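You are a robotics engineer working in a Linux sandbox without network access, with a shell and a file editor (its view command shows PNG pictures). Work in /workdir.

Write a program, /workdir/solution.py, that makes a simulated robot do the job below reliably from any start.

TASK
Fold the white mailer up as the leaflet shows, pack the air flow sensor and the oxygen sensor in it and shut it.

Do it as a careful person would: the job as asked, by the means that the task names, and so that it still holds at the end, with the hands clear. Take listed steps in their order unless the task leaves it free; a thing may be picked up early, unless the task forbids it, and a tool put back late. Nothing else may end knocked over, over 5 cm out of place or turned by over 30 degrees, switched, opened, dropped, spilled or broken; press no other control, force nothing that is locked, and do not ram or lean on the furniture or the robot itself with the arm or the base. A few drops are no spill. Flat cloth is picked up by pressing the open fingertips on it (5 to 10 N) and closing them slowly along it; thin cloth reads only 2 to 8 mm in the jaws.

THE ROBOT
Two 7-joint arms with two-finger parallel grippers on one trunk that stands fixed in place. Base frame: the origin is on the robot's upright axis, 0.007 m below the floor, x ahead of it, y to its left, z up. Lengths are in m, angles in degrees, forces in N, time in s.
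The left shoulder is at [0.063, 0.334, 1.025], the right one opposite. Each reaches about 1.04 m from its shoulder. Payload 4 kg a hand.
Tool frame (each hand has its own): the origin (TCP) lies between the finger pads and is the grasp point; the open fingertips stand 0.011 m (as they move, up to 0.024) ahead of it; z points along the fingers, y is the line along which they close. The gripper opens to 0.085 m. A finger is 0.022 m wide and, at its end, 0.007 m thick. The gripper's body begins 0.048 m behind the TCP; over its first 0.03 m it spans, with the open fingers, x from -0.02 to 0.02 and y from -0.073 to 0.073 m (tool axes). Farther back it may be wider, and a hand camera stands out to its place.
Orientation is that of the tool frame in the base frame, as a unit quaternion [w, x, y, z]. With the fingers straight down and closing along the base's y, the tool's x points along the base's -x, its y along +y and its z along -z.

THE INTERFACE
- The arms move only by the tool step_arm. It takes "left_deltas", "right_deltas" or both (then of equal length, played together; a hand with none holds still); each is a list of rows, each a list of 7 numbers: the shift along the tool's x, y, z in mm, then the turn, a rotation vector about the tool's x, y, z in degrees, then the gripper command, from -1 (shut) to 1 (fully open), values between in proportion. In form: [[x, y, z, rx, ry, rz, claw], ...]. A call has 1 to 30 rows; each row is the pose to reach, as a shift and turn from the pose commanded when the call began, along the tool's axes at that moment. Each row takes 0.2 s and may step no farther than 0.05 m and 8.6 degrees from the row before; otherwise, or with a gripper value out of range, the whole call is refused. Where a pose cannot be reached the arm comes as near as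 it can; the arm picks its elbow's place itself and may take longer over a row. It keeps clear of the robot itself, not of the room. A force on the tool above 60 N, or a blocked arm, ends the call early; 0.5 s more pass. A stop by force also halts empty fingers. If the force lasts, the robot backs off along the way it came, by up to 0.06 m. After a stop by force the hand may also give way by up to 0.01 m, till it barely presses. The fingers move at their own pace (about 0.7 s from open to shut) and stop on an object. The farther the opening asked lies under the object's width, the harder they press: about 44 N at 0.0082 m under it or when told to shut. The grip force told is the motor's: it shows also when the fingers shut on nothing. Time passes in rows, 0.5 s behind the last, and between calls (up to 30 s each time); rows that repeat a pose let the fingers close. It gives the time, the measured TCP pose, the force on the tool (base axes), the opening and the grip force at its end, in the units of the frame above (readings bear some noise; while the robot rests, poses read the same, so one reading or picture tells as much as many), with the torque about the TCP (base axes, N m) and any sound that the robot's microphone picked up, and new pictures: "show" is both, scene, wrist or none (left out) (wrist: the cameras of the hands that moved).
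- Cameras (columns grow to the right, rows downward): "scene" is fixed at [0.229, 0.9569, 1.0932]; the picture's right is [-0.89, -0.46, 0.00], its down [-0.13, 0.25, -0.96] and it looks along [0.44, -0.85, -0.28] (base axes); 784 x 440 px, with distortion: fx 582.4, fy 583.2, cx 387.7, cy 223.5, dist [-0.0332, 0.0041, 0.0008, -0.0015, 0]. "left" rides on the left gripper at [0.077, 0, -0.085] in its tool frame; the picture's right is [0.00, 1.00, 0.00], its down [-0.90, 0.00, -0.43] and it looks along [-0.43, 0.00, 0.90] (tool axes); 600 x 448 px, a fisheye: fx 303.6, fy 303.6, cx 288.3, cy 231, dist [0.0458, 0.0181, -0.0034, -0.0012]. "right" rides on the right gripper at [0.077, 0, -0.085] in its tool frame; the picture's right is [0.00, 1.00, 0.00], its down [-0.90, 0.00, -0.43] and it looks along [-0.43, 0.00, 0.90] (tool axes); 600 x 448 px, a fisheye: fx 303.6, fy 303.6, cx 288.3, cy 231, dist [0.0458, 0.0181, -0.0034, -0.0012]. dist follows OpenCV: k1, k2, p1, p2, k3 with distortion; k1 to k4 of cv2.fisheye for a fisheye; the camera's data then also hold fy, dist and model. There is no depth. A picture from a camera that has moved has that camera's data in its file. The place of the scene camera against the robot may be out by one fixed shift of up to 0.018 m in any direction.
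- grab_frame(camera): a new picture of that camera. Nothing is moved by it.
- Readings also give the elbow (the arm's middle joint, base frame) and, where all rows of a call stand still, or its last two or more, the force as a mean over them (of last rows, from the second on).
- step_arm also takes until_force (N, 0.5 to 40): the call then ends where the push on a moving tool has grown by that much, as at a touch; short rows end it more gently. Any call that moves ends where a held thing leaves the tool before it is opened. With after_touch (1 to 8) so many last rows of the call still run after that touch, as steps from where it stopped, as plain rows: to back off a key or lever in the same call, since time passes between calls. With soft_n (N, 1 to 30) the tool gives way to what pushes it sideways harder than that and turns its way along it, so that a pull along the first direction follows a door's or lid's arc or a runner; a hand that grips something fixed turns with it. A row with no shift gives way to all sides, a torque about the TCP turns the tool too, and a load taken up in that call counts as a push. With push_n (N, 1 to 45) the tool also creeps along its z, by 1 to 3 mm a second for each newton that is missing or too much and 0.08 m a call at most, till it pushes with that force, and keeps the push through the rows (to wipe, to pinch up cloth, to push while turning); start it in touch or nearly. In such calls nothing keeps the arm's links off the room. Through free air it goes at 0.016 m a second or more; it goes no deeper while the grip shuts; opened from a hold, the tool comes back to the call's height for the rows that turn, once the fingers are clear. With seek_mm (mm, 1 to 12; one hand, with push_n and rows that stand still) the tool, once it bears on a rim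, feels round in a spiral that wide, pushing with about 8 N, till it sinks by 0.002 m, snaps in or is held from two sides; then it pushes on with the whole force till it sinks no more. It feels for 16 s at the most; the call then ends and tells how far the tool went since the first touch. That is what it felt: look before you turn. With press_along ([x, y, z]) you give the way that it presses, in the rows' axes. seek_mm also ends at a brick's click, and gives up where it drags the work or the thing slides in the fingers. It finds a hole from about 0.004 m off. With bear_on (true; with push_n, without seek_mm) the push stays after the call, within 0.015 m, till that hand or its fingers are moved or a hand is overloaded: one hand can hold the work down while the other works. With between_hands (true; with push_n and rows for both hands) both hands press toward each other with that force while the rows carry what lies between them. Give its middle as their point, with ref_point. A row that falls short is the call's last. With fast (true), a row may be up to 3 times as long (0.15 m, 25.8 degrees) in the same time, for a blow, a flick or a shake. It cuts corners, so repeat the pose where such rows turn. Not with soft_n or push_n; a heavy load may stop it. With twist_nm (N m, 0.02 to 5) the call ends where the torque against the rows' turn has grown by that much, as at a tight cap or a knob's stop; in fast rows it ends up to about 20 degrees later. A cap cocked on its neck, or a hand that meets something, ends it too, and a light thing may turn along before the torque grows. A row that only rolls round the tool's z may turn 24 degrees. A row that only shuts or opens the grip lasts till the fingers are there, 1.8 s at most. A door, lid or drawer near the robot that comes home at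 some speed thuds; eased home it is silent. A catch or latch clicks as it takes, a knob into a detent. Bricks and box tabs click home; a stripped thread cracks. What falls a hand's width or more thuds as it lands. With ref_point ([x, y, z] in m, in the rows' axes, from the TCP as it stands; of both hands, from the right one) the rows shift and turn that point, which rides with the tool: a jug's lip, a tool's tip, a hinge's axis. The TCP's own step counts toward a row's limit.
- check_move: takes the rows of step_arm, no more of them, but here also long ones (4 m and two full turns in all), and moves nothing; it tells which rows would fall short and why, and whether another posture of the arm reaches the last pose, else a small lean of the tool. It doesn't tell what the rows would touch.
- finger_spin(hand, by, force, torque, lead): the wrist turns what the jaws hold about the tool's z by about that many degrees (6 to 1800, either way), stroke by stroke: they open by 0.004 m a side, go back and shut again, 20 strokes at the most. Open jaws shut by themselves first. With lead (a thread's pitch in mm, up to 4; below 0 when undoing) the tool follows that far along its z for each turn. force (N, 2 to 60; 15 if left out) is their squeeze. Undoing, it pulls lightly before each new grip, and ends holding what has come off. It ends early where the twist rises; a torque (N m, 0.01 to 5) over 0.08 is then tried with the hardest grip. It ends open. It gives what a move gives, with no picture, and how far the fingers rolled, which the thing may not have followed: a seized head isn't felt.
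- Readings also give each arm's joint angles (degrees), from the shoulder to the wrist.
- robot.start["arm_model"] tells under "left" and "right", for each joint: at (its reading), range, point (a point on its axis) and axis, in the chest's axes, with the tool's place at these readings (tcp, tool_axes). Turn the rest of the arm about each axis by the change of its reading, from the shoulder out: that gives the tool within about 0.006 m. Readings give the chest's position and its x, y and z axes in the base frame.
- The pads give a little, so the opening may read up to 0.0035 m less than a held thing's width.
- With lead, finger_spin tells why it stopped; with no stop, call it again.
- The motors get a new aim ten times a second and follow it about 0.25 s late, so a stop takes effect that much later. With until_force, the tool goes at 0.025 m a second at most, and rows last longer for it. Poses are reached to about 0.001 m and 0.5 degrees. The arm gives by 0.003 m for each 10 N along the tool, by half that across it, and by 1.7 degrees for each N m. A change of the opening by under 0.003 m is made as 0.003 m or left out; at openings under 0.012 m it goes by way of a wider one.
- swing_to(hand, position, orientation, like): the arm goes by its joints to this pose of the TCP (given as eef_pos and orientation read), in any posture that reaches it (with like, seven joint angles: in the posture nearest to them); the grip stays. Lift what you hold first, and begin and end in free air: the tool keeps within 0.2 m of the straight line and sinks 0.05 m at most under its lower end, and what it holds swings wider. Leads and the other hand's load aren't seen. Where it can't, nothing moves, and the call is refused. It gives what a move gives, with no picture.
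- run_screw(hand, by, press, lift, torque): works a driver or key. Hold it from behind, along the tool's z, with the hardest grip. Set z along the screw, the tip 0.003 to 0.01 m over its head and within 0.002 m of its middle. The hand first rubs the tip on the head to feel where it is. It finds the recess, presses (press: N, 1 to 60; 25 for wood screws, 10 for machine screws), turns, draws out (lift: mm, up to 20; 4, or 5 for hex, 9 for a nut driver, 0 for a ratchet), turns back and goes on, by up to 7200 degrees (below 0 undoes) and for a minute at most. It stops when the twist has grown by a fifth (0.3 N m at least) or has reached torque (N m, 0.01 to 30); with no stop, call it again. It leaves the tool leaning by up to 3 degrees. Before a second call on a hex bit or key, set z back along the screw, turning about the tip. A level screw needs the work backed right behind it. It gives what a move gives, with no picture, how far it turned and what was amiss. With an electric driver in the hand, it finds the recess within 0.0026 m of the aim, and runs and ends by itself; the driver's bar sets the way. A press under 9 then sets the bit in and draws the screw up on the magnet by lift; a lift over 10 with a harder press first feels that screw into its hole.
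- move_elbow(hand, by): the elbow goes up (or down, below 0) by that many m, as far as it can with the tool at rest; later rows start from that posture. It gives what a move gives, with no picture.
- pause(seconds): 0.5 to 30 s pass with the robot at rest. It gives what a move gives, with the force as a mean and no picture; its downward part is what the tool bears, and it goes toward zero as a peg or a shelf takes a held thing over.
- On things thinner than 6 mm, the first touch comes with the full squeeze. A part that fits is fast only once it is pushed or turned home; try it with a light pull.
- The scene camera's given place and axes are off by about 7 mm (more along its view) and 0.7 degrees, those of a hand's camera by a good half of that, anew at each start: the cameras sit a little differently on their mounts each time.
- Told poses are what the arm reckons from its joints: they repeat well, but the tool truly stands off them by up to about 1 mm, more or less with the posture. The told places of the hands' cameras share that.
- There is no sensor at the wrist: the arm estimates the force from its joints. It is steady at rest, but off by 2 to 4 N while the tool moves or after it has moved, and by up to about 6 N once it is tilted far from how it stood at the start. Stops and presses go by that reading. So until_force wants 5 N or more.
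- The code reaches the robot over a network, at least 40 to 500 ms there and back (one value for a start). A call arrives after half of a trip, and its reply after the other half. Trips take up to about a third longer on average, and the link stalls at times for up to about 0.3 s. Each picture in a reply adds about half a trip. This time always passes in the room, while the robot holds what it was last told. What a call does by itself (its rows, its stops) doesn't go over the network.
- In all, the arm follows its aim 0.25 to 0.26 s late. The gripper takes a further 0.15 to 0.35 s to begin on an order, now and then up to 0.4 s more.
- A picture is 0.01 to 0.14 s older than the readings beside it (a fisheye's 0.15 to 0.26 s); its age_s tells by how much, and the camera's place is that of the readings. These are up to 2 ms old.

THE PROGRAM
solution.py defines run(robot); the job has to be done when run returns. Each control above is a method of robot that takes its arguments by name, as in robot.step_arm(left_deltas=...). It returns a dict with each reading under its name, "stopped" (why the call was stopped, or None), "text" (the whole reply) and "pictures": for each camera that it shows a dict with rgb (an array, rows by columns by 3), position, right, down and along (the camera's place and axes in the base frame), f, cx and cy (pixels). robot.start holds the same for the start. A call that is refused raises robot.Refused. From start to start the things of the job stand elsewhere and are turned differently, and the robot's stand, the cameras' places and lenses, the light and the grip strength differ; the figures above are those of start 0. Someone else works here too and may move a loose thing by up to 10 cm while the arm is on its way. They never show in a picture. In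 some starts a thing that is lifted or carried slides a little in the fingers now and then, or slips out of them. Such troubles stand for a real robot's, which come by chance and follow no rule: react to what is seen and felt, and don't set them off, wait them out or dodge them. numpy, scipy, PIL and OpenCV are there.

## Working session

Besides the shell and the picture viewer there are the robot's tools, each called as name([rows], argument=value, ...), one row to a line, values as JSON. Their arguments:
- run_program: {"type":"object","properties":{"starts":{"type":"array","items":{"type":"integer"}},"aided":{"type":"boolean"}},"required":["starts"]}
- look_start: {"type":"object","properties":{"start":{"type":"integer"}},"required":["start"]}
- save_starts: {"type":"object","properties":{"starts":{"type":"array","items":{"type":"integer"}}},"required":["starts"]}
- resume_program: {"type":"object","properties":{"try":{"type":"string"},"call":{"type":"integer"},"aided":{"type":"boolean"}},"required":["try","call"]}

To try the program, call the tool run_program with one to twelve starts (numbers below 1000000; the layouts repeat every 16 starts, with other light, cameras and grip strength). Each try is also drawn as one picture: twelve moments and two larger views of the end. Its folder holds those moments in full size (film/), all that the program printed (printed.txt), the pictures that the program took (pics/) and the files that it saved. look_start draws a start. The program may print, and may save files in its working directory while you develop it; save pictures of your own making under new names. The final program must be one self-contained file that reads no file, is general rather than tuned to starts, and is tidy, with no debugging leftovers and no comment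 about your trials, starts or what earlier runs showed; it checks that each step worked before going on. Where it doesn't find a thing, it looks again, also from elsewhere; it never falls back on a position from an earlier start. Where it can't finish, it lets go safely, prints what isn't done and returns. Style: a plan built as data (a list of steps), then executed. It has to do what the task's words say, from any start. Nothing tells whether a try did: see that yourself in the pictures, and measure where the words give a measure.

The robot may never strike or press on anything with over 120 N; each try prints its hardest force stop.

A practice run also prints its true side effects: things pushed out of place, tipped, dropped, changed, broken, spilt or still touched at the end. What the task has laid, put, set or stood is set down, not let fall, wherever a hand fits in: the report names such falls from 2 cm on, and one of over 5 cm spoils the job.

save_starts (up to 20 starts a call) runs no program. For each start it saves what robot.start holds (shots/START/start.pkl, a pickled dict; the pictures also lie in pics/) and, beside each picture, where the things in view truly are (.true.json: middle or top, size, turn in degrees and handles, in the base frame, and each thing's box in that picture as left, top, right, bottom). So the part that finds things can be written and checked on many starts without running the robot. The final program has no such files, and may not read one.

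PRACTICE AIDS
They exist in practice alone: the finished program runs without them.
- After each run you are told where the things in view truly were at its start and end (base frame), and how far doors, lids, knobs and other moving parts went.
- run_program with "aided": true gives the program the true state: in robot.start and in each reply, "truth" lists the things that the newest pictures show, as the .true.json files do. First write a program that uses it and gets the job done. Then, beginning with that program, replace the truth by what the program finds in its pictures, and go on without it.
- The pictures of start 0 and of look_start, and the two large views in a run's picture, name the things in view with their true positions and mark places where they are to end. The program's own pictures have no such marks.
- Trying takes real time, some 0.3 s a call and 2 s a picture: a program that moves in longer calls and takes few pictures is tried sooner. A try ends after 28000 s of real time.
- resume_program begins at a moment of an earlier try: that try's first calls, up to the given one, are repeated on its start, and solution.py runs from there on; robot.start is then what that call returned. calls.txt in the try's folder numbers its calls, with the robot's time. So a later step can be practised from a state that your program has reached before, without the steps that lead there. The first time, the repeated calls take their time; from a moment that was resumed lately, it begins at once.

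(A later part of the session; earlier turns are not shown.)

```bash
cd /workdir && cat dev/p4*.py dev/p5*.py dev/p6*.py
```

```text
# ---------------------------------------------------------------- seeing the bench and the sensors

SENSOR_LOOKS = {    # stretches along a sensor: from, to, width, and how much lighter and bluer than wood
    "oxygen sensor": [(-48, -30, 12, -0.9, 0.5), (-30, -21, 18, -0.7, 0.3), (-21, -10, 25, -0.1, 0.6),
                      (-10, 24, 19, -0.2, 0.7), (-10, 24, 10, 0.3, 1), (24, 48, 21, -0.1, 1)],
    "air flow sensor": [(-46, 6, 24, -0.9, 1), (6, 14, 46, -0.9, 1), (14, 46, 32, -0.9, 1), (15, 43, 20, 0.5, 0.8)],
}
SENSOR_MIDDLE = 11.0    # above what it lies on
WOOD_RANGE = (0.6, 0.17)


def lattice(xs, ys, z):
    return np.stack([*np.meshgrid(xs, ys, indexing="ij"), np.full((len(xs), len(ys)), z)], -1)


def tones(view, points):
    """How light and how blue these points look, both as logarithms."""
    red, blue = (np.log(view.read(view.colour[..., c], points) + 6) for c in (0, 2))
    return np.stack([red, blue - red], -1)


def in_sight(view, points, mailer):
    """Where on a lattice neither the robot nor the mailer is in the way."""
    shown, covered = view.shows(points), np.zeros(points.shape[:2], bool)
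    covered[shown] = np.isfinite(mailer.first_hit(view.eye, points[shown]))
    return shown & ~ndimage.binary_dilation(covered)


class Bench:
    """The bench top: its front edge, and how much room there is round each point of it."""

    CELL = 4.0

    def __init__(self, edge):
        self.edge = edge    # a frame on the front edge, with x pointing onto the bench
        self.xs, self.ys = np.arange(150, 1100, self.CELL), np.arange(-800, 800, self.CELL)
        self.clearance = None

    @property
    def height(self):
        return self.edge[2, 3]

    def depth(self, points):
        return (np.asarray(points)[..., :2] - self.edge[:2, 3]) @ self.edge[:2, 0]

    def lies_behind(self, eye, points):
        ground = eye + (points - eye) * ((self.height - eye[2]) / np.minimum(points[:, 2] - eye[2], -1e-6))[:, None]
        return (self.depth(ground) > 3) & (self.room(ground) > 0)

    def room(self, points):
        """The distance from the nearest thing that is not part of the job, or from the bench's far ends."""
        points = np.asarray(points)
        if self.clearance is None:
            return np.full(points.shape[:-1], np.inf)
        cells = np.clip((points[..., :2] - (self.xs[0], self.ys[0])) / self.CELL + 0.5, 0, np.subtract(self.clearance.shape, 1))
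        return self.clearance[cells[..., 0].astype(int), cells[..., 1].astype(int)]

    def find_edge(self, views, mailer):
        """Takes the line with the clearest step from the light floor of the room to the wood."""
        height = mailer.pose[2, 3] - CARD
        xs, ys = np.arange(330, 620, 1.0), np.arange(-400, 401, 8.0)
        points = lattice(xs, ys, height)
        steps = 0
        for view in views:
            light, dark = (view.read(view.white, points + d * X) for d in (-3, 3))
            bare = np.isinf(mailer.first_hit(view.eye, (points - 6 * X).reshape(-1, 3))).reshape(light.shape)
            steps = steps + np.tanh(3 * (light - dark) / (light + dark + 10)) * bare * view.shows(points)
        slants = np.arange(-20, 20.1, 0.2)
        rows = np.arange(len(xs))[:, None] - np.tan(np.radians(slants))[:, None, None] * ys
        score = ndimage.map_coordinates(steps, [rows, rows * 0 + np.arange(len(ys))], order=1).mean(2)
        k, i = np.unravel_index(score.argmax(), score.shape)
        self.edge = shift(xs[i], 0, height) @ turn(Z, slants[k])
        return score.max() > 0.25

    def tone(self, view, mailer):
        """The tones of the wood in this view."""
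        points = apply(self.edge, lattice(np.arange(10, 420, 8), np.arange(-600, 600, 8), 0))
        shown = in_sight(view, points, mailer)
        return np.median(tones(view, points[shown]), axis=0) if shown.any() else np.zeros(2)

    def chart(self, views, mailer, sensors):
        """Marks as free what looks like wood from anywhere, with what the mailer and the sensors cover."""
        points = lattice(self.xs, self.ys, self.height)
        free = ndimage.binary_dilation(panel_at(apply(inv(mailer.pose), points)) < 255, iterations=4)
        for view in views:
            wooden = np.abs(cv2.blur(tones(view, points), (3, 3)) - self.tone(view, mailer)) < WOOD_RANGE
            free |= ndimage.binary_opening(wooden.all(-1) & in_sight(view, points, mailer))
        for pose in sensors:
            free |= np.linalg.norm(points - pose[:3, 3], axis=-1) < 70
        taken = ndimage.binary_opening(~free & (self.depth(points) > 15), iterations=3)
        self.clearance = ndimage.distance_transform_edt(~taken) * self.CELL


def sensor_stencil(name, yaw, cell):
    """The tones of a sensor that lies at this yaw, the window in which they count, and a ring round that."""
    span = np.arange(-(72 // cell), 72 // cell + 1) * cell
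    x, y, _ = np.moveaxis(apply(turn(Z, -yaw), lattice(span, span, 0)), -1, 0)
    stencil, outset = np.zeros((*x.shape, 2)), np.inf
    for start, end, width, *tone in SENSOR_LOOKS[name]:
        inset = np.minimum(np.minimum(x - start, end - x), width / 2 - np.abs(y))
        stencil += (tone - stencil) * np.clip(inset / (cell + 2) + 0.5, 0, 1)[..., None]
        outset = np.minimum(outset, -inset)
    return np.float32(stencil), *(np.float32(part / part.sum()) for part in (outset < 16, np.abs(outset - 18) < 6))


def match_sensor(name, view, points, mailer, wood, yaws):
    """The best matches of a sensor on a lattice, as (score, pose): tones that correlate with it, amid plain wood."""
    def total(image, weights):
        return cv2.filter2D(np.float32(image), -1, weights, borderType=cv2.BORDER_CONSTANT)

    cell = np.linalg.norm(points[1, 0] - points[0, 0])
    shown = in_sight(view, points, mailer)
    tone = (tones(view, points) - wood) * shown[..., None]
    scores = []
    for yaw in yaws:
        stencil, window, ring = sensor_stencil(name, yaw, cell)
        score = total(shown, window) - 1 - total((np.abs(tone) > WOOD_RANGE).any(-1), ring)
        for image, model, grain in zip(np.moveaxis(tone, -1, 0), np.moveaxis(stencil, -1, 0), (0.12, 0.05)):
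            model = model - (window * model).sum()
            spread = total(image ** 2, window) - total(image, window) ** 2 + grain ** 2
            score += total(image, window * model) / np.sqrt(spread * (window * model ** 2).sum()) / 2
        scores.append(score)
    best, turned = np.max(scores, axis=0), np.argmax(scores, axis=0)
    peaks = np.argwhere((best == ndimage.maximum_filter(best, int(120 / cell))) & (best > 0.42))
    return [(best[i, j], shift(*points[i, j]) @ turn(Z, yaws[turned[i, j]])) for i, j in peaks]


def find_sensors(names, views, mailer, bench):
    """The poses of those of these sensors that are seen on the bench."""
    points = lattice(np.arange(380, 1000, 5), np.arange(-750, 750, 5), bench.height + SENSOR_MIDDLE)
    offers = []
    for view in views:
        match = partial(match_sensor, view=view, mailer=mailer, wood=bench.tone(view, mailer))
        offers += [(score * unit(view.eye - pose[:3, 3])[2] ** 0.3 - 0.3, name, pose, match)
                   for name in names for score, pose in match(name, points=points, yaws=np.arange(0, 360, 15))]
    find_sensors.offers = offers
    offers = [a for a in offers if not any(b[0] > a[0] + 0.12 and apart(a[2], b[2])[0] < 50 for b in offers)]
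    choices = [[a] for a in offers] + [[a, b] for a in offers for b in offers if a[1] != b[1] and apart(a[2], b[2])[0] > 50]
    found = {}
    for _, name, pose, match in max([[]] + choices, key=lambda choice: sum(score for score, *_ in choice)):
        patch = lattice(*pose[:2, 3:] + np.arange(-84, 85, 1.5), pose[2, 3])
        closer = match(name, points=patch, yaws=heading(pose[:, 0]) + np.arange(-12, 13, 1.5))
        found[name] = max(closer + [(0, pose)], key=lambda pair: pair[0])[1]
    return found


# ---------------------------------------------------------------- hand paths
# All in the mailer's frame and for the right hand; the left hand runs their mirror images.

TIP = 5.7    # half the thickness of the shut fingers
PAD = 11.0   # half a finger's width


class Station(NamedTuple):
    """A hand's pose and opening, and the force that the card will put on it there."""

    pose: np.ndarray
    opening: float
    load: np.ndarray = np.zeros(3)

    def moved(self, x=0.0, y=0.0, z=0.0):
        return Station(shift(x, y, z) @ self.pose, self.opening)

    def carried(self, motion):
        return Station(motion @ self.pose, self.opening)

    def opened(self, opening):
        return Station(self.pose, opening)

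    def loaded(self, load):
        return Station(self.pose, self.opening, np.asarray(load, float))


def spaced(start, end, step):
    return np.linspace(start, end, int(np.ceil(abs(end - start) / step)) + 1)


def finger(point, lean, spot, camera_side, opening=0.0):
    """A hand that is turned from upright by lean, with a spot of its fingers at a point.

    The spot is given from between the tips, as it lies while the hand is upright.
    """
    return Station(shift(*point) @ lean @ tips_at(-np.asarray(spot, float), upright(camera_side), opening), opening)


def outside(name, angles, x, y):
    """A point on a panel's outer face, and that face's normal."""
    pose = panel_pose(name, angles)
    return apply(pose, (x, y, -CARD)), -pose[:3, 2]


LOOKOUT = finger((215, 0, 175), turn(Y, 55), (0, 0, 0), 180, 85)


def on_floor(x, y, lean=0.0):
    return finger((x, y, CARD), turn(X, -lean), (0, PAD * np.sign(lean), 0), 90 if lean > 0 else -90, 85)


def on_side():
    return finger((190, 0, CARD), turn(Y, 25), (PAD, 0, 0), 180, 60)


def behind_front(angle):
    """The shut fingers lie against the front wall from outside."""
    depth = np.interp(angle, (0, 50), (20, 12)) if angle < 62 else 0.0
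    point, normal = outside("front", {"front": angle}, 50, -(HALF_DEPTH + HEIGHT - (0 if depth else 12)))
    wedging = np.interp(angle, (0, 50), (3, 0))
    return finger(point, turn(X, 28), (0, PAD, depth), 90).loaded(4.5 * normal - wedging * Y)


def front_pinch(angle):
    """The fingers stand astride the front wall."""
    point = apply(panel_pose("front", {"front": angle}), (35, -(HALF_DEPTH + HEIGHT - 27), 0))
    return finger(point, turn(X, 90 - angle), (0, 0, 0), 180)


def behind_lid(angle):
    """The shut fingers reach behind the tuck flap from the side; the angle is that of the back wall."""
    lean = np.interp(angle, (12, 50), (54, 82))
    point, _ = outside("flap", {"back": angle}, 68, 232)
    return finger(point, turn(Z, np.interp(angle, (12, 70), (-12, 0))) @ turn(Y, lean),
                  (-PAD * np.clip((90 - angle) / 10, -1, 1), -TIP, 24), 180)


def behind_ear(wall, wall_angle, angle):
    """The shut fingers lie against an ear from outside, with the hand leaning out to the side."""
    way = 1 if wall == "back" else -1
    name = f"right {wall} ear"
    point, normal = outside(name, {wall: wall_angle, name: angle}, EAR_CREASE + 35, way * 86)
    swing = way * np.interp(angle, (0, 140), (8, -15))
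    edge = -way * TIP * np.clip((90 - angle + way * -swing) / 10, -1, 1)
    return finger(point, turn(Z, swing) @ turn(Y, 55), (-PAD, edge, 0), 180).loaded(2 * normal)


def side_angles(total):
    """How a side's three creases share a bend."""
    over = max(total - 90, min(total * 0.45, 15))
    rim = np.interp(over, (0, 20, 108, 160, 180), (0, 10, 96, 96, 70))
    return {"right outer": total - over, "right rim": rim, "right inner": over - rim}


def behind_side(total):
    """One finger carries a side up and over; the other comes to back the outer wall."""
    lean = np.interp(total, (90, 150, 180, 230, 260), (50, 35, 20, 14, 0))
    reach = np.interp(total, (110, 200, 230, 255), (188, 196, 197, 202))
    point, _ = outside("right inner", side_angles(total), reach, -10)
    gap = np.interp(total, (100, 150, 195), (80, 16, 1))
    opening = min(np.interp(total, (50, 110), (0, 72)), abs(HALF_WIDTH + CARD + gap - point[0]) / cos(lean))
    face = np.interp(total + lean, (170, 190), (TIP + 1, 0))
    return finger(point, turn(Y, lean), (-opening / 2 - face, 0, 0), -90, opening)


def on_rim(height):
    return finger((EAR_CREASE - 1, -10, height), turn(X, 8), (0, -PAD, 0), -90)


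def on_ears(opening, height, y=0.0):
    """The fingers lie across the top edges of a side's two ears, one on each."""
    return finger((83, y, height), turn(Y, 80) @ turn(X, 6), (PAD, 0, 13), 180, opening)


def side_pinch():
    """The fingers stand astride the middle of a side."""
    return finger((EAR_CREASE, 0, 27), turn(X, 8), (0, 0, 15), -90)


def flap_pinch(angles):
    """The fingers reach in from the side, astride the tuck flap."""
    astride = finger((42, HALF_DEPTH + HEIGHT + LID_LENGTH + 25, 0), turn(Z, 12) @ turn(Y, 90), (0, 0, 0), -90)
    return astride.carried(panel_pose("flap", angles))


def behind_wing(angles, angle):
    """One finger carries a wing round to the front; the other comes to back the lid."""
    point, _ = outside("right wing", angles | {"right wing": angle}, WING_CREASE + 38, 166)
    face = np.interp(angle, (80, 100), (TIP + 1, 0))
    back, _ = outside("lid", angles, 0, 166)
    opening = max(back[1] + np.interp(angle, (110, 150), (5, 0)) - point[1] - face, 0)
    edge = np.interp(angle, (90, 180), (0, 2))
    return finger(point, turn(Y, 82), (0, -opening / 2 - face, edge), 180, opening)


def over_lid(lid, flap):
    """One finger lies on the lid and one on the tuck flap, with the crease between them."""
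    angles = {"back": 90, "lid": lid, "flap": flap}
    crease = HALF_DEPTH + HEIGHT + LID_LENGTH
    on_top, _ = outside("lid", angles, 20, crease - 27)
    on_flap, _ = outside("flap", angles, 20, crease + 27)
    span = on_top - on_flap
    lean = turn(X, heading(span[1:])) @ turn(Y, np.interp(lid, (0, 50), (76, 60)))
    return finger((on_top + on_flap) / 2, lean, (PAD, 0, 0), 180, float(np.linalg.norm(span)))


def on_lid(lid):
    """One finger presses the lid down; the other stands clear of the front wall."""
    point, _ = outside("lid", {"back": 90, "lid": lid}, 20, HALF_DEPTH + HEIGHT + LID_LENGTH - 27)
    opening = np.interp(lid, (67, 76), (40, 62))
    return finger(point, turn(X, np.interp(lid, (67, 84), (28, 0))) @ turn(Y, 60), (PAD, opening / 2, 0), 180, opening)


def on_corner():
    """The fingers press on the outer edge of a rim, clear of the lid."""
    return finger((HALF_WIDTH, 0, HEIGHT + CARD), turn(Y, 20), (4.5 - PAD, 0, 0), 0, 40)


class Grip(NamedTuple):
    """How a sensor is taken, in its own frame, and where it is laid in the mailer."""

    spot: float
    width: float
    camera_side: float
    pitch: float
    berth: np.ndarray
    roll: float = 0.0

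    def around(self, sensor):
        """The hand's pose in the room for a sensor at this pose."""
        attitude = leaning(self.camera_side, (0, self.pitch), (90, self.roll))
        height = 3 + PAD * abs(sin(self.pitch)) + (self.width / 2 + 4) * abs(sin(self.roll))
        return sensor @ tips_at((self.spot, 0, height - SENSOR_MIDDLE), attitude, self.width)


# The sensors lie slantwise, since the hand has no room between the front wall and the lid to grip across the box.
GRIPS = {
    "oxygen sensor": Grip(6, 18, 180, -9, shift(-26, 0, CARD + SENSOR_MIDDLE) @ turn(Z, 51)),
    "air flow sensor": Grip(-16, 24, 0, 19, shift(27, 2, CARD + SENSOR_MIDDLE) @ turn(Z, 229)),
}


# ---------------------------------------------------------------- sliding the flat blank
# A fingertip on the bench pushes in a notch of the outline. Points of the plane are complex numbers here.

BALANCE = 50j        # the blank's centre of gravity
GYRATION = 125.0     # how far from it the friction acts
NOTCHES = [(137.4 - 63j, 135, 45), (137.4 + 63j, 225, 45), (104 + 116.5j, 187, 50), (82 + 210j, 215, 35)]
NOTCHES += [(-place.conjugate(), 180 - way, spread) for place, way, spread in NOTCHES]
CORNERS = np.array([s * x + 1j * y for s in (-1, 1) for x, y in (
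    (35, -110), (115, -102), (204, -46), (204, 46), (127, 92), (121, 185), (60, 257))]) - BALANCE


def flat(points):
    return np.asarray(points)[..., :2] @ (1, 1j)


def raised(places, z=0.0):
    return np.stack([np.real(places), np.imag(places), np.full(np.shape(places), z)], -1)


def list_strokes():
    """For each stroke: its notch, the way into that, and the blank's shift and turn at five moments."""
    strokes = []
    for place, way, spread in NOTCHES:
        arm = place - BALANCE
        for push in np.exp(1j * np.radians(way + spread * np.linspace(-1.1, 1.1, 7))):
            spin = (arm.conjugate() * push).imag / GYRATION ** 2 + 1e-9
            for length in (15, 35, 70, 120, 180):
                turned = np.exp(1j * spin * np.linspace(0, length, 5) / abs(push + 1j * spin * arm))
                strokes.append((arm, np.exp(1j * np.radians(way)), push * (turned - 1) / (1j * spin), turned))
    return map(np.array, zip(*strokes))


STROKE_ARM, STROKE_ENTRY, STROKE_SHIFT, STROKE_TURN = list_strokes()


def strokes_left(place, facing, goal, leeway=1.0):
    """About how many strokes part a blank from the goal; 0 once it is near enough."""
    front = (place + facing * (50 - 110j - BALANCE) - flat(apply(goal, (50, -110, 0)))) / flat(goal[:, 0])
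    errors = np.abs([front.real, front.imag, np.angle(facing / flat(goal[:, 0]), deg=True)])
    over = [np.maximum(e - leeway * allowed, 0) / stride for e, allowed, stride in zip(errors, (40, 13, 8), (70, 70, 25))]
    return np.linalg.norm(over, axis=0) + np.any(over, axis=0)


def plan_stroke(pose, goal, bench, sensors, shoulders):
    """The first stroke of the best series, as the fingertip's track and the blank's new pose; None if it is there."""
    place, facing = np.array([flat(apply(pose, raised(BALANCE)))]), np.array([flat(pose[:, 0])])
    if not strokes_left(place, facing, goal).any():
        return None
    spent, first, best = np.zeros(1), None, (np.inf, None)
    for _ in range(9):
        places = place[:, None, None] + facing[:, None, None] * STROKE_SHIFT
        facings = facing[:, None, None] * STROKE_TURN
        tips = places + facings * STROKE_ARM[:, None]
        corners = places[..., 1:, None] + facings[..., 1:, None] * CORNERS
        shoulder = np.where(tips.imag.mean(-1, keepdims=True) > 0, *shoulders)
        faults = [90 - bench.depth(raised(places[..., 1:])), 22 - bench.room(raised(corners)).min(-1),
                  60 - bench.room(raised(tips)), 25 - bench.depth(raised(tips)), np.abs(tips - shoulder) - 735]
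        for sensor in map(flat, sensors):
            faults += [85 - np.abs(corners - sensor).min(-1), 90 - np.abs(tips - sensor)]
        cost = (spent[:, None] + 1 + sum(np.maximum(fault, 0).max(-1) for fault in faults) / 8).ravel()
        if first is None:
            tracks = np.c_[tips[0, :, 0] - 13 * facing * STROKE_ENTRY, tips[0]]
            ends = np.c_[places[0, :, -1] - facings[0, :, -1] * BALANCE, facings[0, :, -1]]
        first = np.arange(len(cost)) if first is None else np.repeat(first, len(STROKE_ARM))
        place, facing = places[..., -1].ravel(), facings[..., -1].ravel()
        left = strokes_left(place, facing, goal, 0.5)
        best = min(best, ((cost + 2 * left).min(), first[(cost + 2 * left).argmin()]))
        order = np.argsort(cost + left)[:1500]
        cells = np.round(np.c_[place.real, place.imag, np.angle(facing) * 150][order] / 15)
        keep = order[np.sort(np.unique(cells, axis=0, return_index=True)[1])[:60]]
        place, facing, spent, first = place[keep], facing[keep], cost[keep], first[keep]
        if best[0] <= spent.min() + 1:
            break
    origin, facing = ends[best[1]]
    return tracks[best[1]], shift(*raised(origin, pose[2, 3])) @ turn(Z, np.angle(facing, deg=True))


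def parking_place(sensor, pose, goal, bench, others, shoulder):
    """The nearest place where a sensor is in easy reach and clear of the blank's way and of the hands at work."""
    points = np.vstack([sensor, lattice(bench.xs[::3], bench.ys[::3], sensor[2]).reshape(-1, 3)])
    places = flat(points)
    x, y, _ = apply(inv(goal), points).T
    way = np.linspace(*(flat(apply(p, raised(BALANCE))) for p in (pose, goal)), 8)
    blank = flat(apply(pose, raised(np.r_[CORNERS, CORNERS / 2] + BALANCE)))
    faults = [75 - bench.depth(points), 70 - bench.room(points), np.abs(places - shoulder) - 640,
              np.interp(y, (130, 230), (385, 300)) - np.abs(x), 105 - np.abs(places[:, None] - blank).min(1),
              (300 - np.abs(places[:, None] - way).min(1)) / 4]
    faults += [150 - np.abs(places - flat(other)) for other in others]
    moved = np.abs(places - places[0])
    return points[np.argmin(10 * sum(np.maximum(fault, 0) for fault in faults) + moved + 100 * (moved > 0))]
```

```bash
cd /workdir && cat dev/p7*.py; sed -n 1,330p dev/p8*.py
```

```text
# ---------------------------------------------------------------- keeping track

class Eyes:
    """Takes pictures with the hands' cameras and keeps what they have shown."""

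    def __init__(self, arms):
        self.arms = arms
        self.mounts = {hand: np.eye(4) for hand in HANDS}
        self.overview = []    # the views of the bench as it was found
        self.bench = None
        self.mailer = None
        self.sensors = {}
        self.unsure = []      # creases that were worked on since the last look
        self.locked = {"floor"}

    def snap(self, hands=HANDS):
        self.arms.rest(0.5)
        balls = np.vstack([self.arms.balls(hand) for hand in HANDS])
        return [View(hand, self.arms.robot.grab_frame(camera=hand)["pictures"][hand], self.mounts[hand], balls)
                for hand in hands]

    def discover(self, views):
        """Finds the flat blank and the bench's edge anywhere within the arms' reach."""
        for height in (740, 770, 710):
            self.bench = Bench(shift(z=height))
            self.mailer = search_pose(views, Mailer(shift(620, 0, height)), self.bench, (220, 500), 180)
            if self.calibrate(views, 20, 20) and self.bench.find_edge(views, self.mailer):
                return True
        return False

    def calibrate(self, views, doubt, height_doubt=0.05):
        """Learns how the cameras sit from several views of the flat blank."""
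        told = [view.pose for view in views]
        slack = {"x": doubt, "y": doubt, "z": height_doubt, "yaw": doubt / 3, "left": 3, "right": 3}
        mailer, (sought, found) = fit_mailer(views, self.mailer, self.bench, slack, (14, 10, 7, 4, 2, 2))
        good = found.sum() > max(0.75 * sought.sum(), 200)
        for view, pose in zip(views, told):
            view.pose = view.pose if good else pose
        self.mounts |= {view.hand: self.mounts[view.hand] @ inv(pose) @ view.pose for view, pose in zip(views, told)}
        if good:
            self.mailer = mailer
            self.bench.edge[2, 3] = mailer.pose[2, 3] - CARD
        return good

    def expect(self, angles):
        """Notes creases that are about to change; the next look searches for them."""
        self.mailer = self.mailer.bent(angles)
        self.unsure += list(angles)

    def look(self, hands=HANDS):
        """Measures the mailer's pose and creases anew, and searches farther afield if it is not where it was."""
        views = self.snap(hands)
        slack = {"x": 8, "y": 8, "yaw": 4}
        if not self.mailer.is_flat:
            slack |= {name: 3 for name in PANELS if name not in self.locked}
        best = (0.0, None)
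        for span, turns in ((0, 0), (40, 18), (150, 60)):
            trial = search_pose(views, self.mailer, self.bench, (span, span), turns) if span else self.mailer
            trial, _ = fit_mailer(views, trial, self.bench, slack, (9, 6, 3))
            for name in self.unsure:
                trial = trial.bent({other: self.mailer.angles[other] for other in np.take(list(PANELS), carried_by(name))})
                trial = search_angle(views, trial, self.bench, name)
            trial, (sought, found) = fit_mailer(views, trial, self.bench, slack, (5, 3, 2, 2))
            best = max(best, (found.sum() / (sought.sum() + 10), trial), key=lambda pair: pair[0])
            self.last = (sought, found, span)
            if best[0] > 0.75:
                break
        if best[0] < 0.6:
            raise Trouble("the mailer does not look as it should")
        self.mailer, self.unsure = best[1], []
        return views


# ---------------------------------------------------------------- the job

EASY_POSTURE = (0, 20, 0, 80, 0, 70, 40)
VIEWPOINTS = [(580, 450, 1090, 0), (640, 330, 1100, 5), (580, 270, 1040, 35), (480, 360, 1080, 25), (680, 200, 1060, 15)]
ELBOW = 130    # its height over the shoulder between the folds
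OTHER = {"left": "right", "right": "left"}


def demand(holds, complaint):
    if not holds:
        raise Trouble(complaint)


class Job:
    def __init__(self, robot):
        self.arms = Arms(robot)
        self.eyes = Eyes(self.arms)
        self.trail = {}    # for each hand at work, the way it came
        self.beside_mailer = False

    # ---- moving round the mailer

    def angle(self, name):
        return self.eyes.mailer.angles[name]

    def place(self, hand, station, origin=None):
        """A station as (pose in the room, opening), aimed beyond by as much as the arm will give."""
        origin = self.eyes.mailer.pose if origin is None else origin
        pose = origin @ (station.pose if hand == "right" else mirrored(station.pose))
        load = origin[:3, :3] @ (station.load * (SIDE[hand], 1, 1))
        return shift(*-self.arms.give(hand, load)) @ pose, station.opening

    def aloft(self, hand, ahead, aside, height, lean):
        """High over the hand's own half of the bench, with its camera toward the middle."""
        return self.place(hand, finger((aside, ahead, height), turn(Y, lean), (0, 0, 0), 180), turn(Z, -90))

    def standby(self, hand):
        return self.place(hand, LOOKOUT) if self.beside_mailer else self.aloft(hand, *VIEWPOINTS[2])

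    def reach(self, hand, path, then=()):
        """Goes through free air along poses in the room."""
        self.trail[hand] = self.trail.pop(hand, []) + path
        self.arms.travel({hand: path}, then)

    def stroke(self, hand, path, speed=80, spin=30, **options):
        """Goes slowly along poses in the room. Returns why it was stopped, or None."""
        self.trail[hand] = self.trail.pop(hand, []) + path
        return self.arms.move(hand, *path, speed=speed, spin=spin, **options)

    def enter(self, hand, stations, then=()):
        self.reach(hand, [self.place(hand, s) for s in stations], [self.place(hand, s) for s in then])

    def work(self, hand, stations):
        """Runs a hand along stations in touch with the card, which may slide out from between its fingers."""
        path = [self.place(hand, s) for s in stations]
        for _ in range(3):
            stopped = self.stroke(hand, path)
            if not stopped:
                return
            demand("left the" in stopped, stopped)
            path = path[self.nearest(hand, path):]
        raise Trouble(stopped)

    def nearest(self, hand, path):
        return int(np.argmin([np.dot(apart(self.arms.aim[hand], pose), (1, 2)) for pose, _ in path]))

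    def leave(self, hand, stations=()):
        self.reach(hand, [self.place(hand, s) for s in stations] + [self.standby(hand)])
        del self.trail[hand]
        if self.beside_mailer:
            self.arms.set_elbow(hand, ELBOW)

    def back_out(self):
        """Takes the hands back the way they came, which also sets down and lets go of what they hold."""
        for hand in reversed(list(self.trail)):
            self.arms.ease(hand)
            trail = self.trail.pop(hand)
            self.arms.move(hand, *trail[self.nearest(hand, trail)::-1], speed=100, spin=35)
            self.leave(hand)

    def hold(self, hand, station, way_in, force=38):
        """Sets the fingers down on the card and keeps pressing."""
        self.enter(hand, [station.moved(*by) for by in way_in] + [station.moved(z=7)])
        self.stroke(hand, [self.place(hand, station.moved(z=-12))], until_force=6)
        error = self.arms.pose(hand)[2, 3] - self.place(hand, station)[0][2, 3]
        log('hold', error)
        demand(-8 < error < 3, "the holding hand did not land on the card")
        self.arms.bear(hand, force)

    def let_up(self, hand):
        self.arms.ease(hand)
        self.reach(hand, self.trail.pop(hand)[-3::-1])
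        self.leave(hand)

    def pinch(self, hand, station, thickness):
        self.work(hand, [station.opened(self.arms.jaws[hand]), station.opened(0)])
        demand(thickness - 2 < self.arms.opening(hand) < thickness + 2.5, "the fingers did not get hold of the card")

    def pinch_front(self, hand):
        grip = front_pinch(self.angle("front"))
        way_in = [grip.opened(26).moved(*by) for by in ((60, -50, 100), (0, -14, 45))]
        self.enter(hand, way_in, [grip])
        self.pinch(hand, grip, 2 * CARD)
        return grip

    def unpinch_front(self, hand, grip):
        self.work(hand, [grip, grip.opened(26)])
        self.leave(hand, [grip.opened(26).moved(*by) for by in ((0, -10, 45), (60, -50, 100))])

    def bend(self, hand, behind, start, end, clear, way_in, way_out, via=()):
        """Carries a panel from start to end, waits there while the crease sets, and eases it back."""
        path = [behind(angle) for angle in spaced(start, end, 9)]
        if way_in:
            self.enter(hand, [*via, *(path[0].moved(*by) for by in way_in)], path)
        self.work(hand, path)
        self.arms.rest(7)
        peek('bent')
        self.work(hand, [behind(angle).moved() for angle in spaced(end, clear, 14)])
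        self.leave(hand, [*(behind(clear).moved(*by) for by in way_out), *via])

    # ---- getting ready

    def unwind(self):
        """Brings both arms into a posture that leaves their joints room for the work."""
        for hand in sorted(HANDS, key=lambda hand: SIDE[hand] * self.arms.pose(hand)[1, 3]):
            self.arms.swing(hand, self.aloft(hand, *VIEWPOINTS[0])[0], EASY_POSTURE)

    def look_round(self, viewpoint):
        self.arms.travel({hand: [self.aloft(hand, *viewpoint)] * 2 for hand in HANDS})
        self.eyes.overview += self.eyes.snap()

    def find_mailer(self):
        self.eyes.overview = []
        for count, viewpoint in enumerate(VIEWPOINTS, 1):
            self.look_round(viewpoint)
            if count >= 3 and self.eyes.discover(self.eyes.overview):
                return
        raise Trouble("the flat mailer is not seen")

    def feel_height(self):
        """Touches the blank's middle, since the cameras tell its height only roughly."""
        eyes = self.eyes
        point = apply(eyes.mailer.pose, (0, 30, CARD))
        hand = "left" if point[1] > 0 else "right"
        touch = self.poke(hand, point)
        self.reach(hand, [(shift(z=up) @ touch, 0) for up in (70, 22)])
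        demand(self.stroke(hand, [(shift(z=-25) @ touch, 0)], until_force=5), "the blank is not felt")
        eyes.mailer = Mailer(shift(z=self.arms.pose(hand)[2, 3] - touch[2, 3] + 0.5) @ eyes.mailer.pose)
        self.let_up(hand)
        demand(eyes.calibrate(eyes.overview, 10) and eyes.bench.find_edge(eyes.overview, eyes.mailer),
               "the blank is not felt where it is seen")

    def find_contents(self):
        eyes = self.eyes
        for viewpoint in VIEWPOINTS[::-1]:
            eyes.sensors = find_sensors(GRIPS, eyes.overview, eyes.mailer, eyes.bench)
            if len(eyes.sensors) == len(GRIPS):
                eyes.bench.chart(eyes.overview, eyes.mailer, eyes.sensors.values())
                return
            self.look_round(viewpoint)
        raise Trouble("the two sensors are not both seen")

    def at_edge(self):
        """The pose in which the blank's front wall overhangs the bench."""
        return self.eyes.bench.edge @ shift(75, 0, CARD) @ turn(Z, -90)

    def stretch(self, hand, point):
        """Toward which heading, and how far, the hand has to lean to reach a point."""
        home = (self.arms.shoulder(hand) - point)[:2]
        return heading(home), np.degrees(np.arcsin(np.clip((np.linalg.norm(home) - 700) / 334, 0, 0.7)))

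    def poke(self, hand, point):
        """The pose that sets the shut fingertips on a point."""
        toward, lean = self.stretch(hand, point)
        return tips_at(point, leaning(toward - SIDE[hand] * 90, (toward, lean + 2)))

    def hand_for(self, name):
        return "left" if self.eyes.sensors[name][1, 3] > 0 else "right"

    def spot_sensor(self, name, hand):
        """Looks for a sensor from where the hand is, and from above if it is not seen from there."""
        for viewpoint in (None, *VIEWPOINTS):
            if viewpoint:
                self.trail.pop(hand, None)
                self.arms.travel({hand: [self.aloft(hand, *viewpoint)]})
            found = find_sensors(self.eyes.sensors, self.eyes.snap([hand]), self.eyes.mailer, self.eyes.bench)
            if name in found:
                self.eyes.sensors[name] = found[name]
                return found[name]
        raise Trouble(f"the {name} is not seen")

    def pick(self, name, hand, choose_grip):
        """Takes hold of a sensor once a look from just above bears out its place. Returns the grip."""
        for _ in range(5):
            sensor = self.eyes.sensors[name]
            grip = choose_grip(sensor)
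            self.trail.pop(hand, None)
            self.reach(hand, [(shift(z=30) @ grip.around(sensor) @ shift(-35, 0, -70), 85)], [grip.around(sensor)])
            distance, angle = apart(sensor, self.spot_sensor(name, hand))
            if distance < 15 and angle < 15 and hand in self.trail:
                break
        else:
            raise Trouble(f"the {name} is not seen twice in one place")
        pose = grip.around(self.eyes.sensors[name])
        wide = shift(z=17 * abs(sin(grip.roll))) @ pose
        self.reach(hand, [(wide @ shift(z=-32), grip.width + 32)] * 2)
        stopped = self.stroke(hand, [(wide, grip.width + 32)], until_force=8)
        demand(not stopped or apart(wide, self.arms.pose(hand))[0] < 5, f"the fingers landed on the {name}")
        self.stroke(hand, [(wide, grip.width + 32), (wide, grip.width + 8), (pose, grip.width + 8), (pose, 0)])
        log('grip', self.arms.opening(hand))
        demand(abs(self.arms.opening(hand) - grip.width) < 6, f"the fingers missed the {name}")
        return grip

    def carry(self, name, hand, grip, goal):
        """Carries a sensor just above the bench to stand over the goal, turning it the way that suits the wrist."""
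        start = self.eyes.sensors[name]
        ways = []
        for extra in (0, 360, -360):
            swing = wrap(heading(goal[:, 0]) - heading(start[:, 0])) + extra
            ways.append([grip._replace(roll=grip.roll * (1 - s)).around(
                shift(*(goal - start)[:3, 3] * s + 14 * Z) @ start @ turn(Z, swing * s))
                for s in np.linspace(0, 1, int(abs(swing) / 15) + 3)])
        way = max(ways, key=lambda w: min(self.arms.chain[hand].margin(w, self.arms.joints(hand)), 8) - len(w) / 20)
        stopped = self.stroke(hand, [(pose, 0) for pose in way], speed=130, spin=42)
        demand(not stopped, stopped)

    def park(self, name):
        """Moves a sensor out of the way of the folding, if it lies in it."""
        hand, sensors = self.hand_for(name), self.eyes.sensors
        others = [pose[:3, 3] for other, pose in sensors.items() if other != name]
        spot = parking_place(sensors[name][:3, 3], self.eyes.mailer.pose, self.at_edge(), self.eyes.bench, others,
                             flat(self.arms.shoulder(hand)))
        if np.linalg.norm(spot - sensors[name][:3, 3]) < 20:
            return

        def handy_grip(sensor):
            toward, lean = self.stretch(hand, apply(sensor, (GRIPS[name].spot, 0, 0)))
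            toward -= heading(sensor[:, 0])
            side = 0 if cos(SIDE[hand] * 100 - heading(sensor[:, 0])) > 0 else 180
            return GRIPS[name]._replace(camera_side=side, pitch=lean * cos(toward), roll=lean * sin(toward))

        grip = self.pick(name, hand, handy_grip)
        yaws = [yaw for yaw in range(-180, 180, 10)
                if max(cos(yaw + g.camera_side - self.stretch(hand, spot)[0]) for g in (grip, GRIPS[name])) < cos(35)]
        goal = shift(*spot) @ turn(Z, max(yaws, key=lambda yaw: cos(yaw - heading(sensors[name][:, 0]))))
        self.carry(name, hand, grip, goal)
        self.set_down(hand, grip._replace(roll=0).around(goal), grip.width + 25)
        self.leave(hand)
        sensors[name] = goal

    def set_down(self, hand, pose, opening):
        self.trail[hand] = []
        down = shift(z=0.5) @ pose
        self.arms.move(hand, (down, 0), (down, 0), speed=40)
        self.arms.move(hand, (down, 0), (down, opening), (down, opening))
        self.reach(hand, [(pose @ shift(z=-30), opening), (shift(z=65) @ pose @ shift(z=-30), opening)])

    def slide_to_edge(self):
        """Pushes the blank, stroke by stroke, till its front wall overhangs the bench."""
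        shoulders = [flat(self.arms.shoulder(hand)) for hand in HANDS]
        for _ in range(16):
            self.eyes.look()
            sensors = [pose[:3, 3] for pose in self.eyes.sensors.values()]
            stroke = plan_stroke(self.eyes.mailer.pose, self.at_edge(), self.eyes.bench, sensors, shoulders)
            if stroke is None:
                return
            track, outcome = stroke
            hand = "left" if track[1:].imag.mean() > 0 else "right"
            path = [self.poke(hand, point) for point in raised(track, self.eyes.bench.height - 0.5)]
            self.reach(hand, [(shift(z=up) @ path[0], 0) for up in (70, 12)], path)
            self.stroke(hand, [(shift(z=-10) @ path[0], 0)], until_force=5)
            sunk = self.arms.pose(hand)[2, 3] - path[0][2, 3]
            if sunk < 6:
                self.stroke(hand, [(shift(z=sunk - 4) @ pose, 0) for pose in path[:1] + path + path[-1:]])
                log(f'  push {hand} {self.arms.force(hand)} to {outcome[:2, 3]} {heading(outcome[:, 0]):.0f}')
                self.eyes.mailer = Mailer(outcome)
            self.trail[hand] = []
            self.reach(hand, [(shift(z=70) @ self.arms.aim[hand], 0)])
            self.leave(hand)
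        raise Trouble("the blank does not come to lie at the bench's edge")

    def sight_in(self):
        """Views the blank from several sides, so that the cameras measure well during the folding."""
        views = self.eyes.snap()
        self.beside_mailer = True
        for station in (finger((150, 60, 150), turn(Y, 12), (0, 0, 0), -110, 85),
                        finger((150, -10, 190), turn(Y, 12), (0, 0, 0), 100, 85), LOOKOUT):
            self.arms.travel({hand: [self.place(hand, station)] for hand in HANDS})
            views += self.eyes.snap()
        for hand in HANDS:
            self.arms.set_elbow(hand, ELBOW)
        demand(self.eyes.calibrate(views, 5), "the views of the blank do not agree")

    # ---- folding

    def fold_front(self):
        begun = self.angle("front")
        if begun < 72:
            self.hold("left", on_floor(28, 15, 8), [(0, 0, 110)])
            self.eyes.expect({"front": 79})
            self.arms.set_elbow("right", -60)
            self.bend("right", behind_front, max(begun - 12, 0), 136, 55, [(0, -12, 50), (0, -12, 0)], [(0, -15, 40)],
                      [finger((90, -100, 100), np.eye(4), (0, 0, 0), 90)])
            self.let_up("left")
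            self.eyes.look()
        demand(self.angle("front") > 65, "the front wall does not stay up")

    def raise_back(self):
        """Tilts the blank by its front wall to get a finger under the lid, and lifts that."""
        if self.angle("back") > 30:
            return
        grip = self.pinch_front("left")
        edge = self.eyes.bench.edge
        square = shift(np.clip(555, edge[0, 3] + 62, edge[0, 3] + 140), 0, edge[2, 3] + CARD) @ turn(Z, -90)
        stopped = self.stroke("left", [self.place("left", grip, square)], speed=50, spin=15)
        self.eyes.mailer = Mailer(square, self.eyes.mailer.angles)
        demand(not stopped, stopped)
        self.eyes.look(["right"])
        grip = Station(mirrored(inv(self.eyes.mailer.pose) @ self.arms.aim["left"]), 0)
        self.work("left", [grip.carried(shift(z=8) @ turn(Y, 15, (121, 0, 0)))])
        self.enter("right", [behind_lid(10).moved(*by) for by in ((50, 0, 60), (50, 0, 0))], map(behind_lid, (10, 85)))
        self.work("right", [behind_lid(10)])
        self.unpinch_front("left", grip)
        self.hold("left", on_floor(0, -12), [(0, 0, 110)])
        self.eyes.expect({"back": 48})
        self.bend("right", behind_lid, 10, 85, 32, [], [(110, 0, 0)])
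        self.let_up("left")
        self.eyes.look()
```

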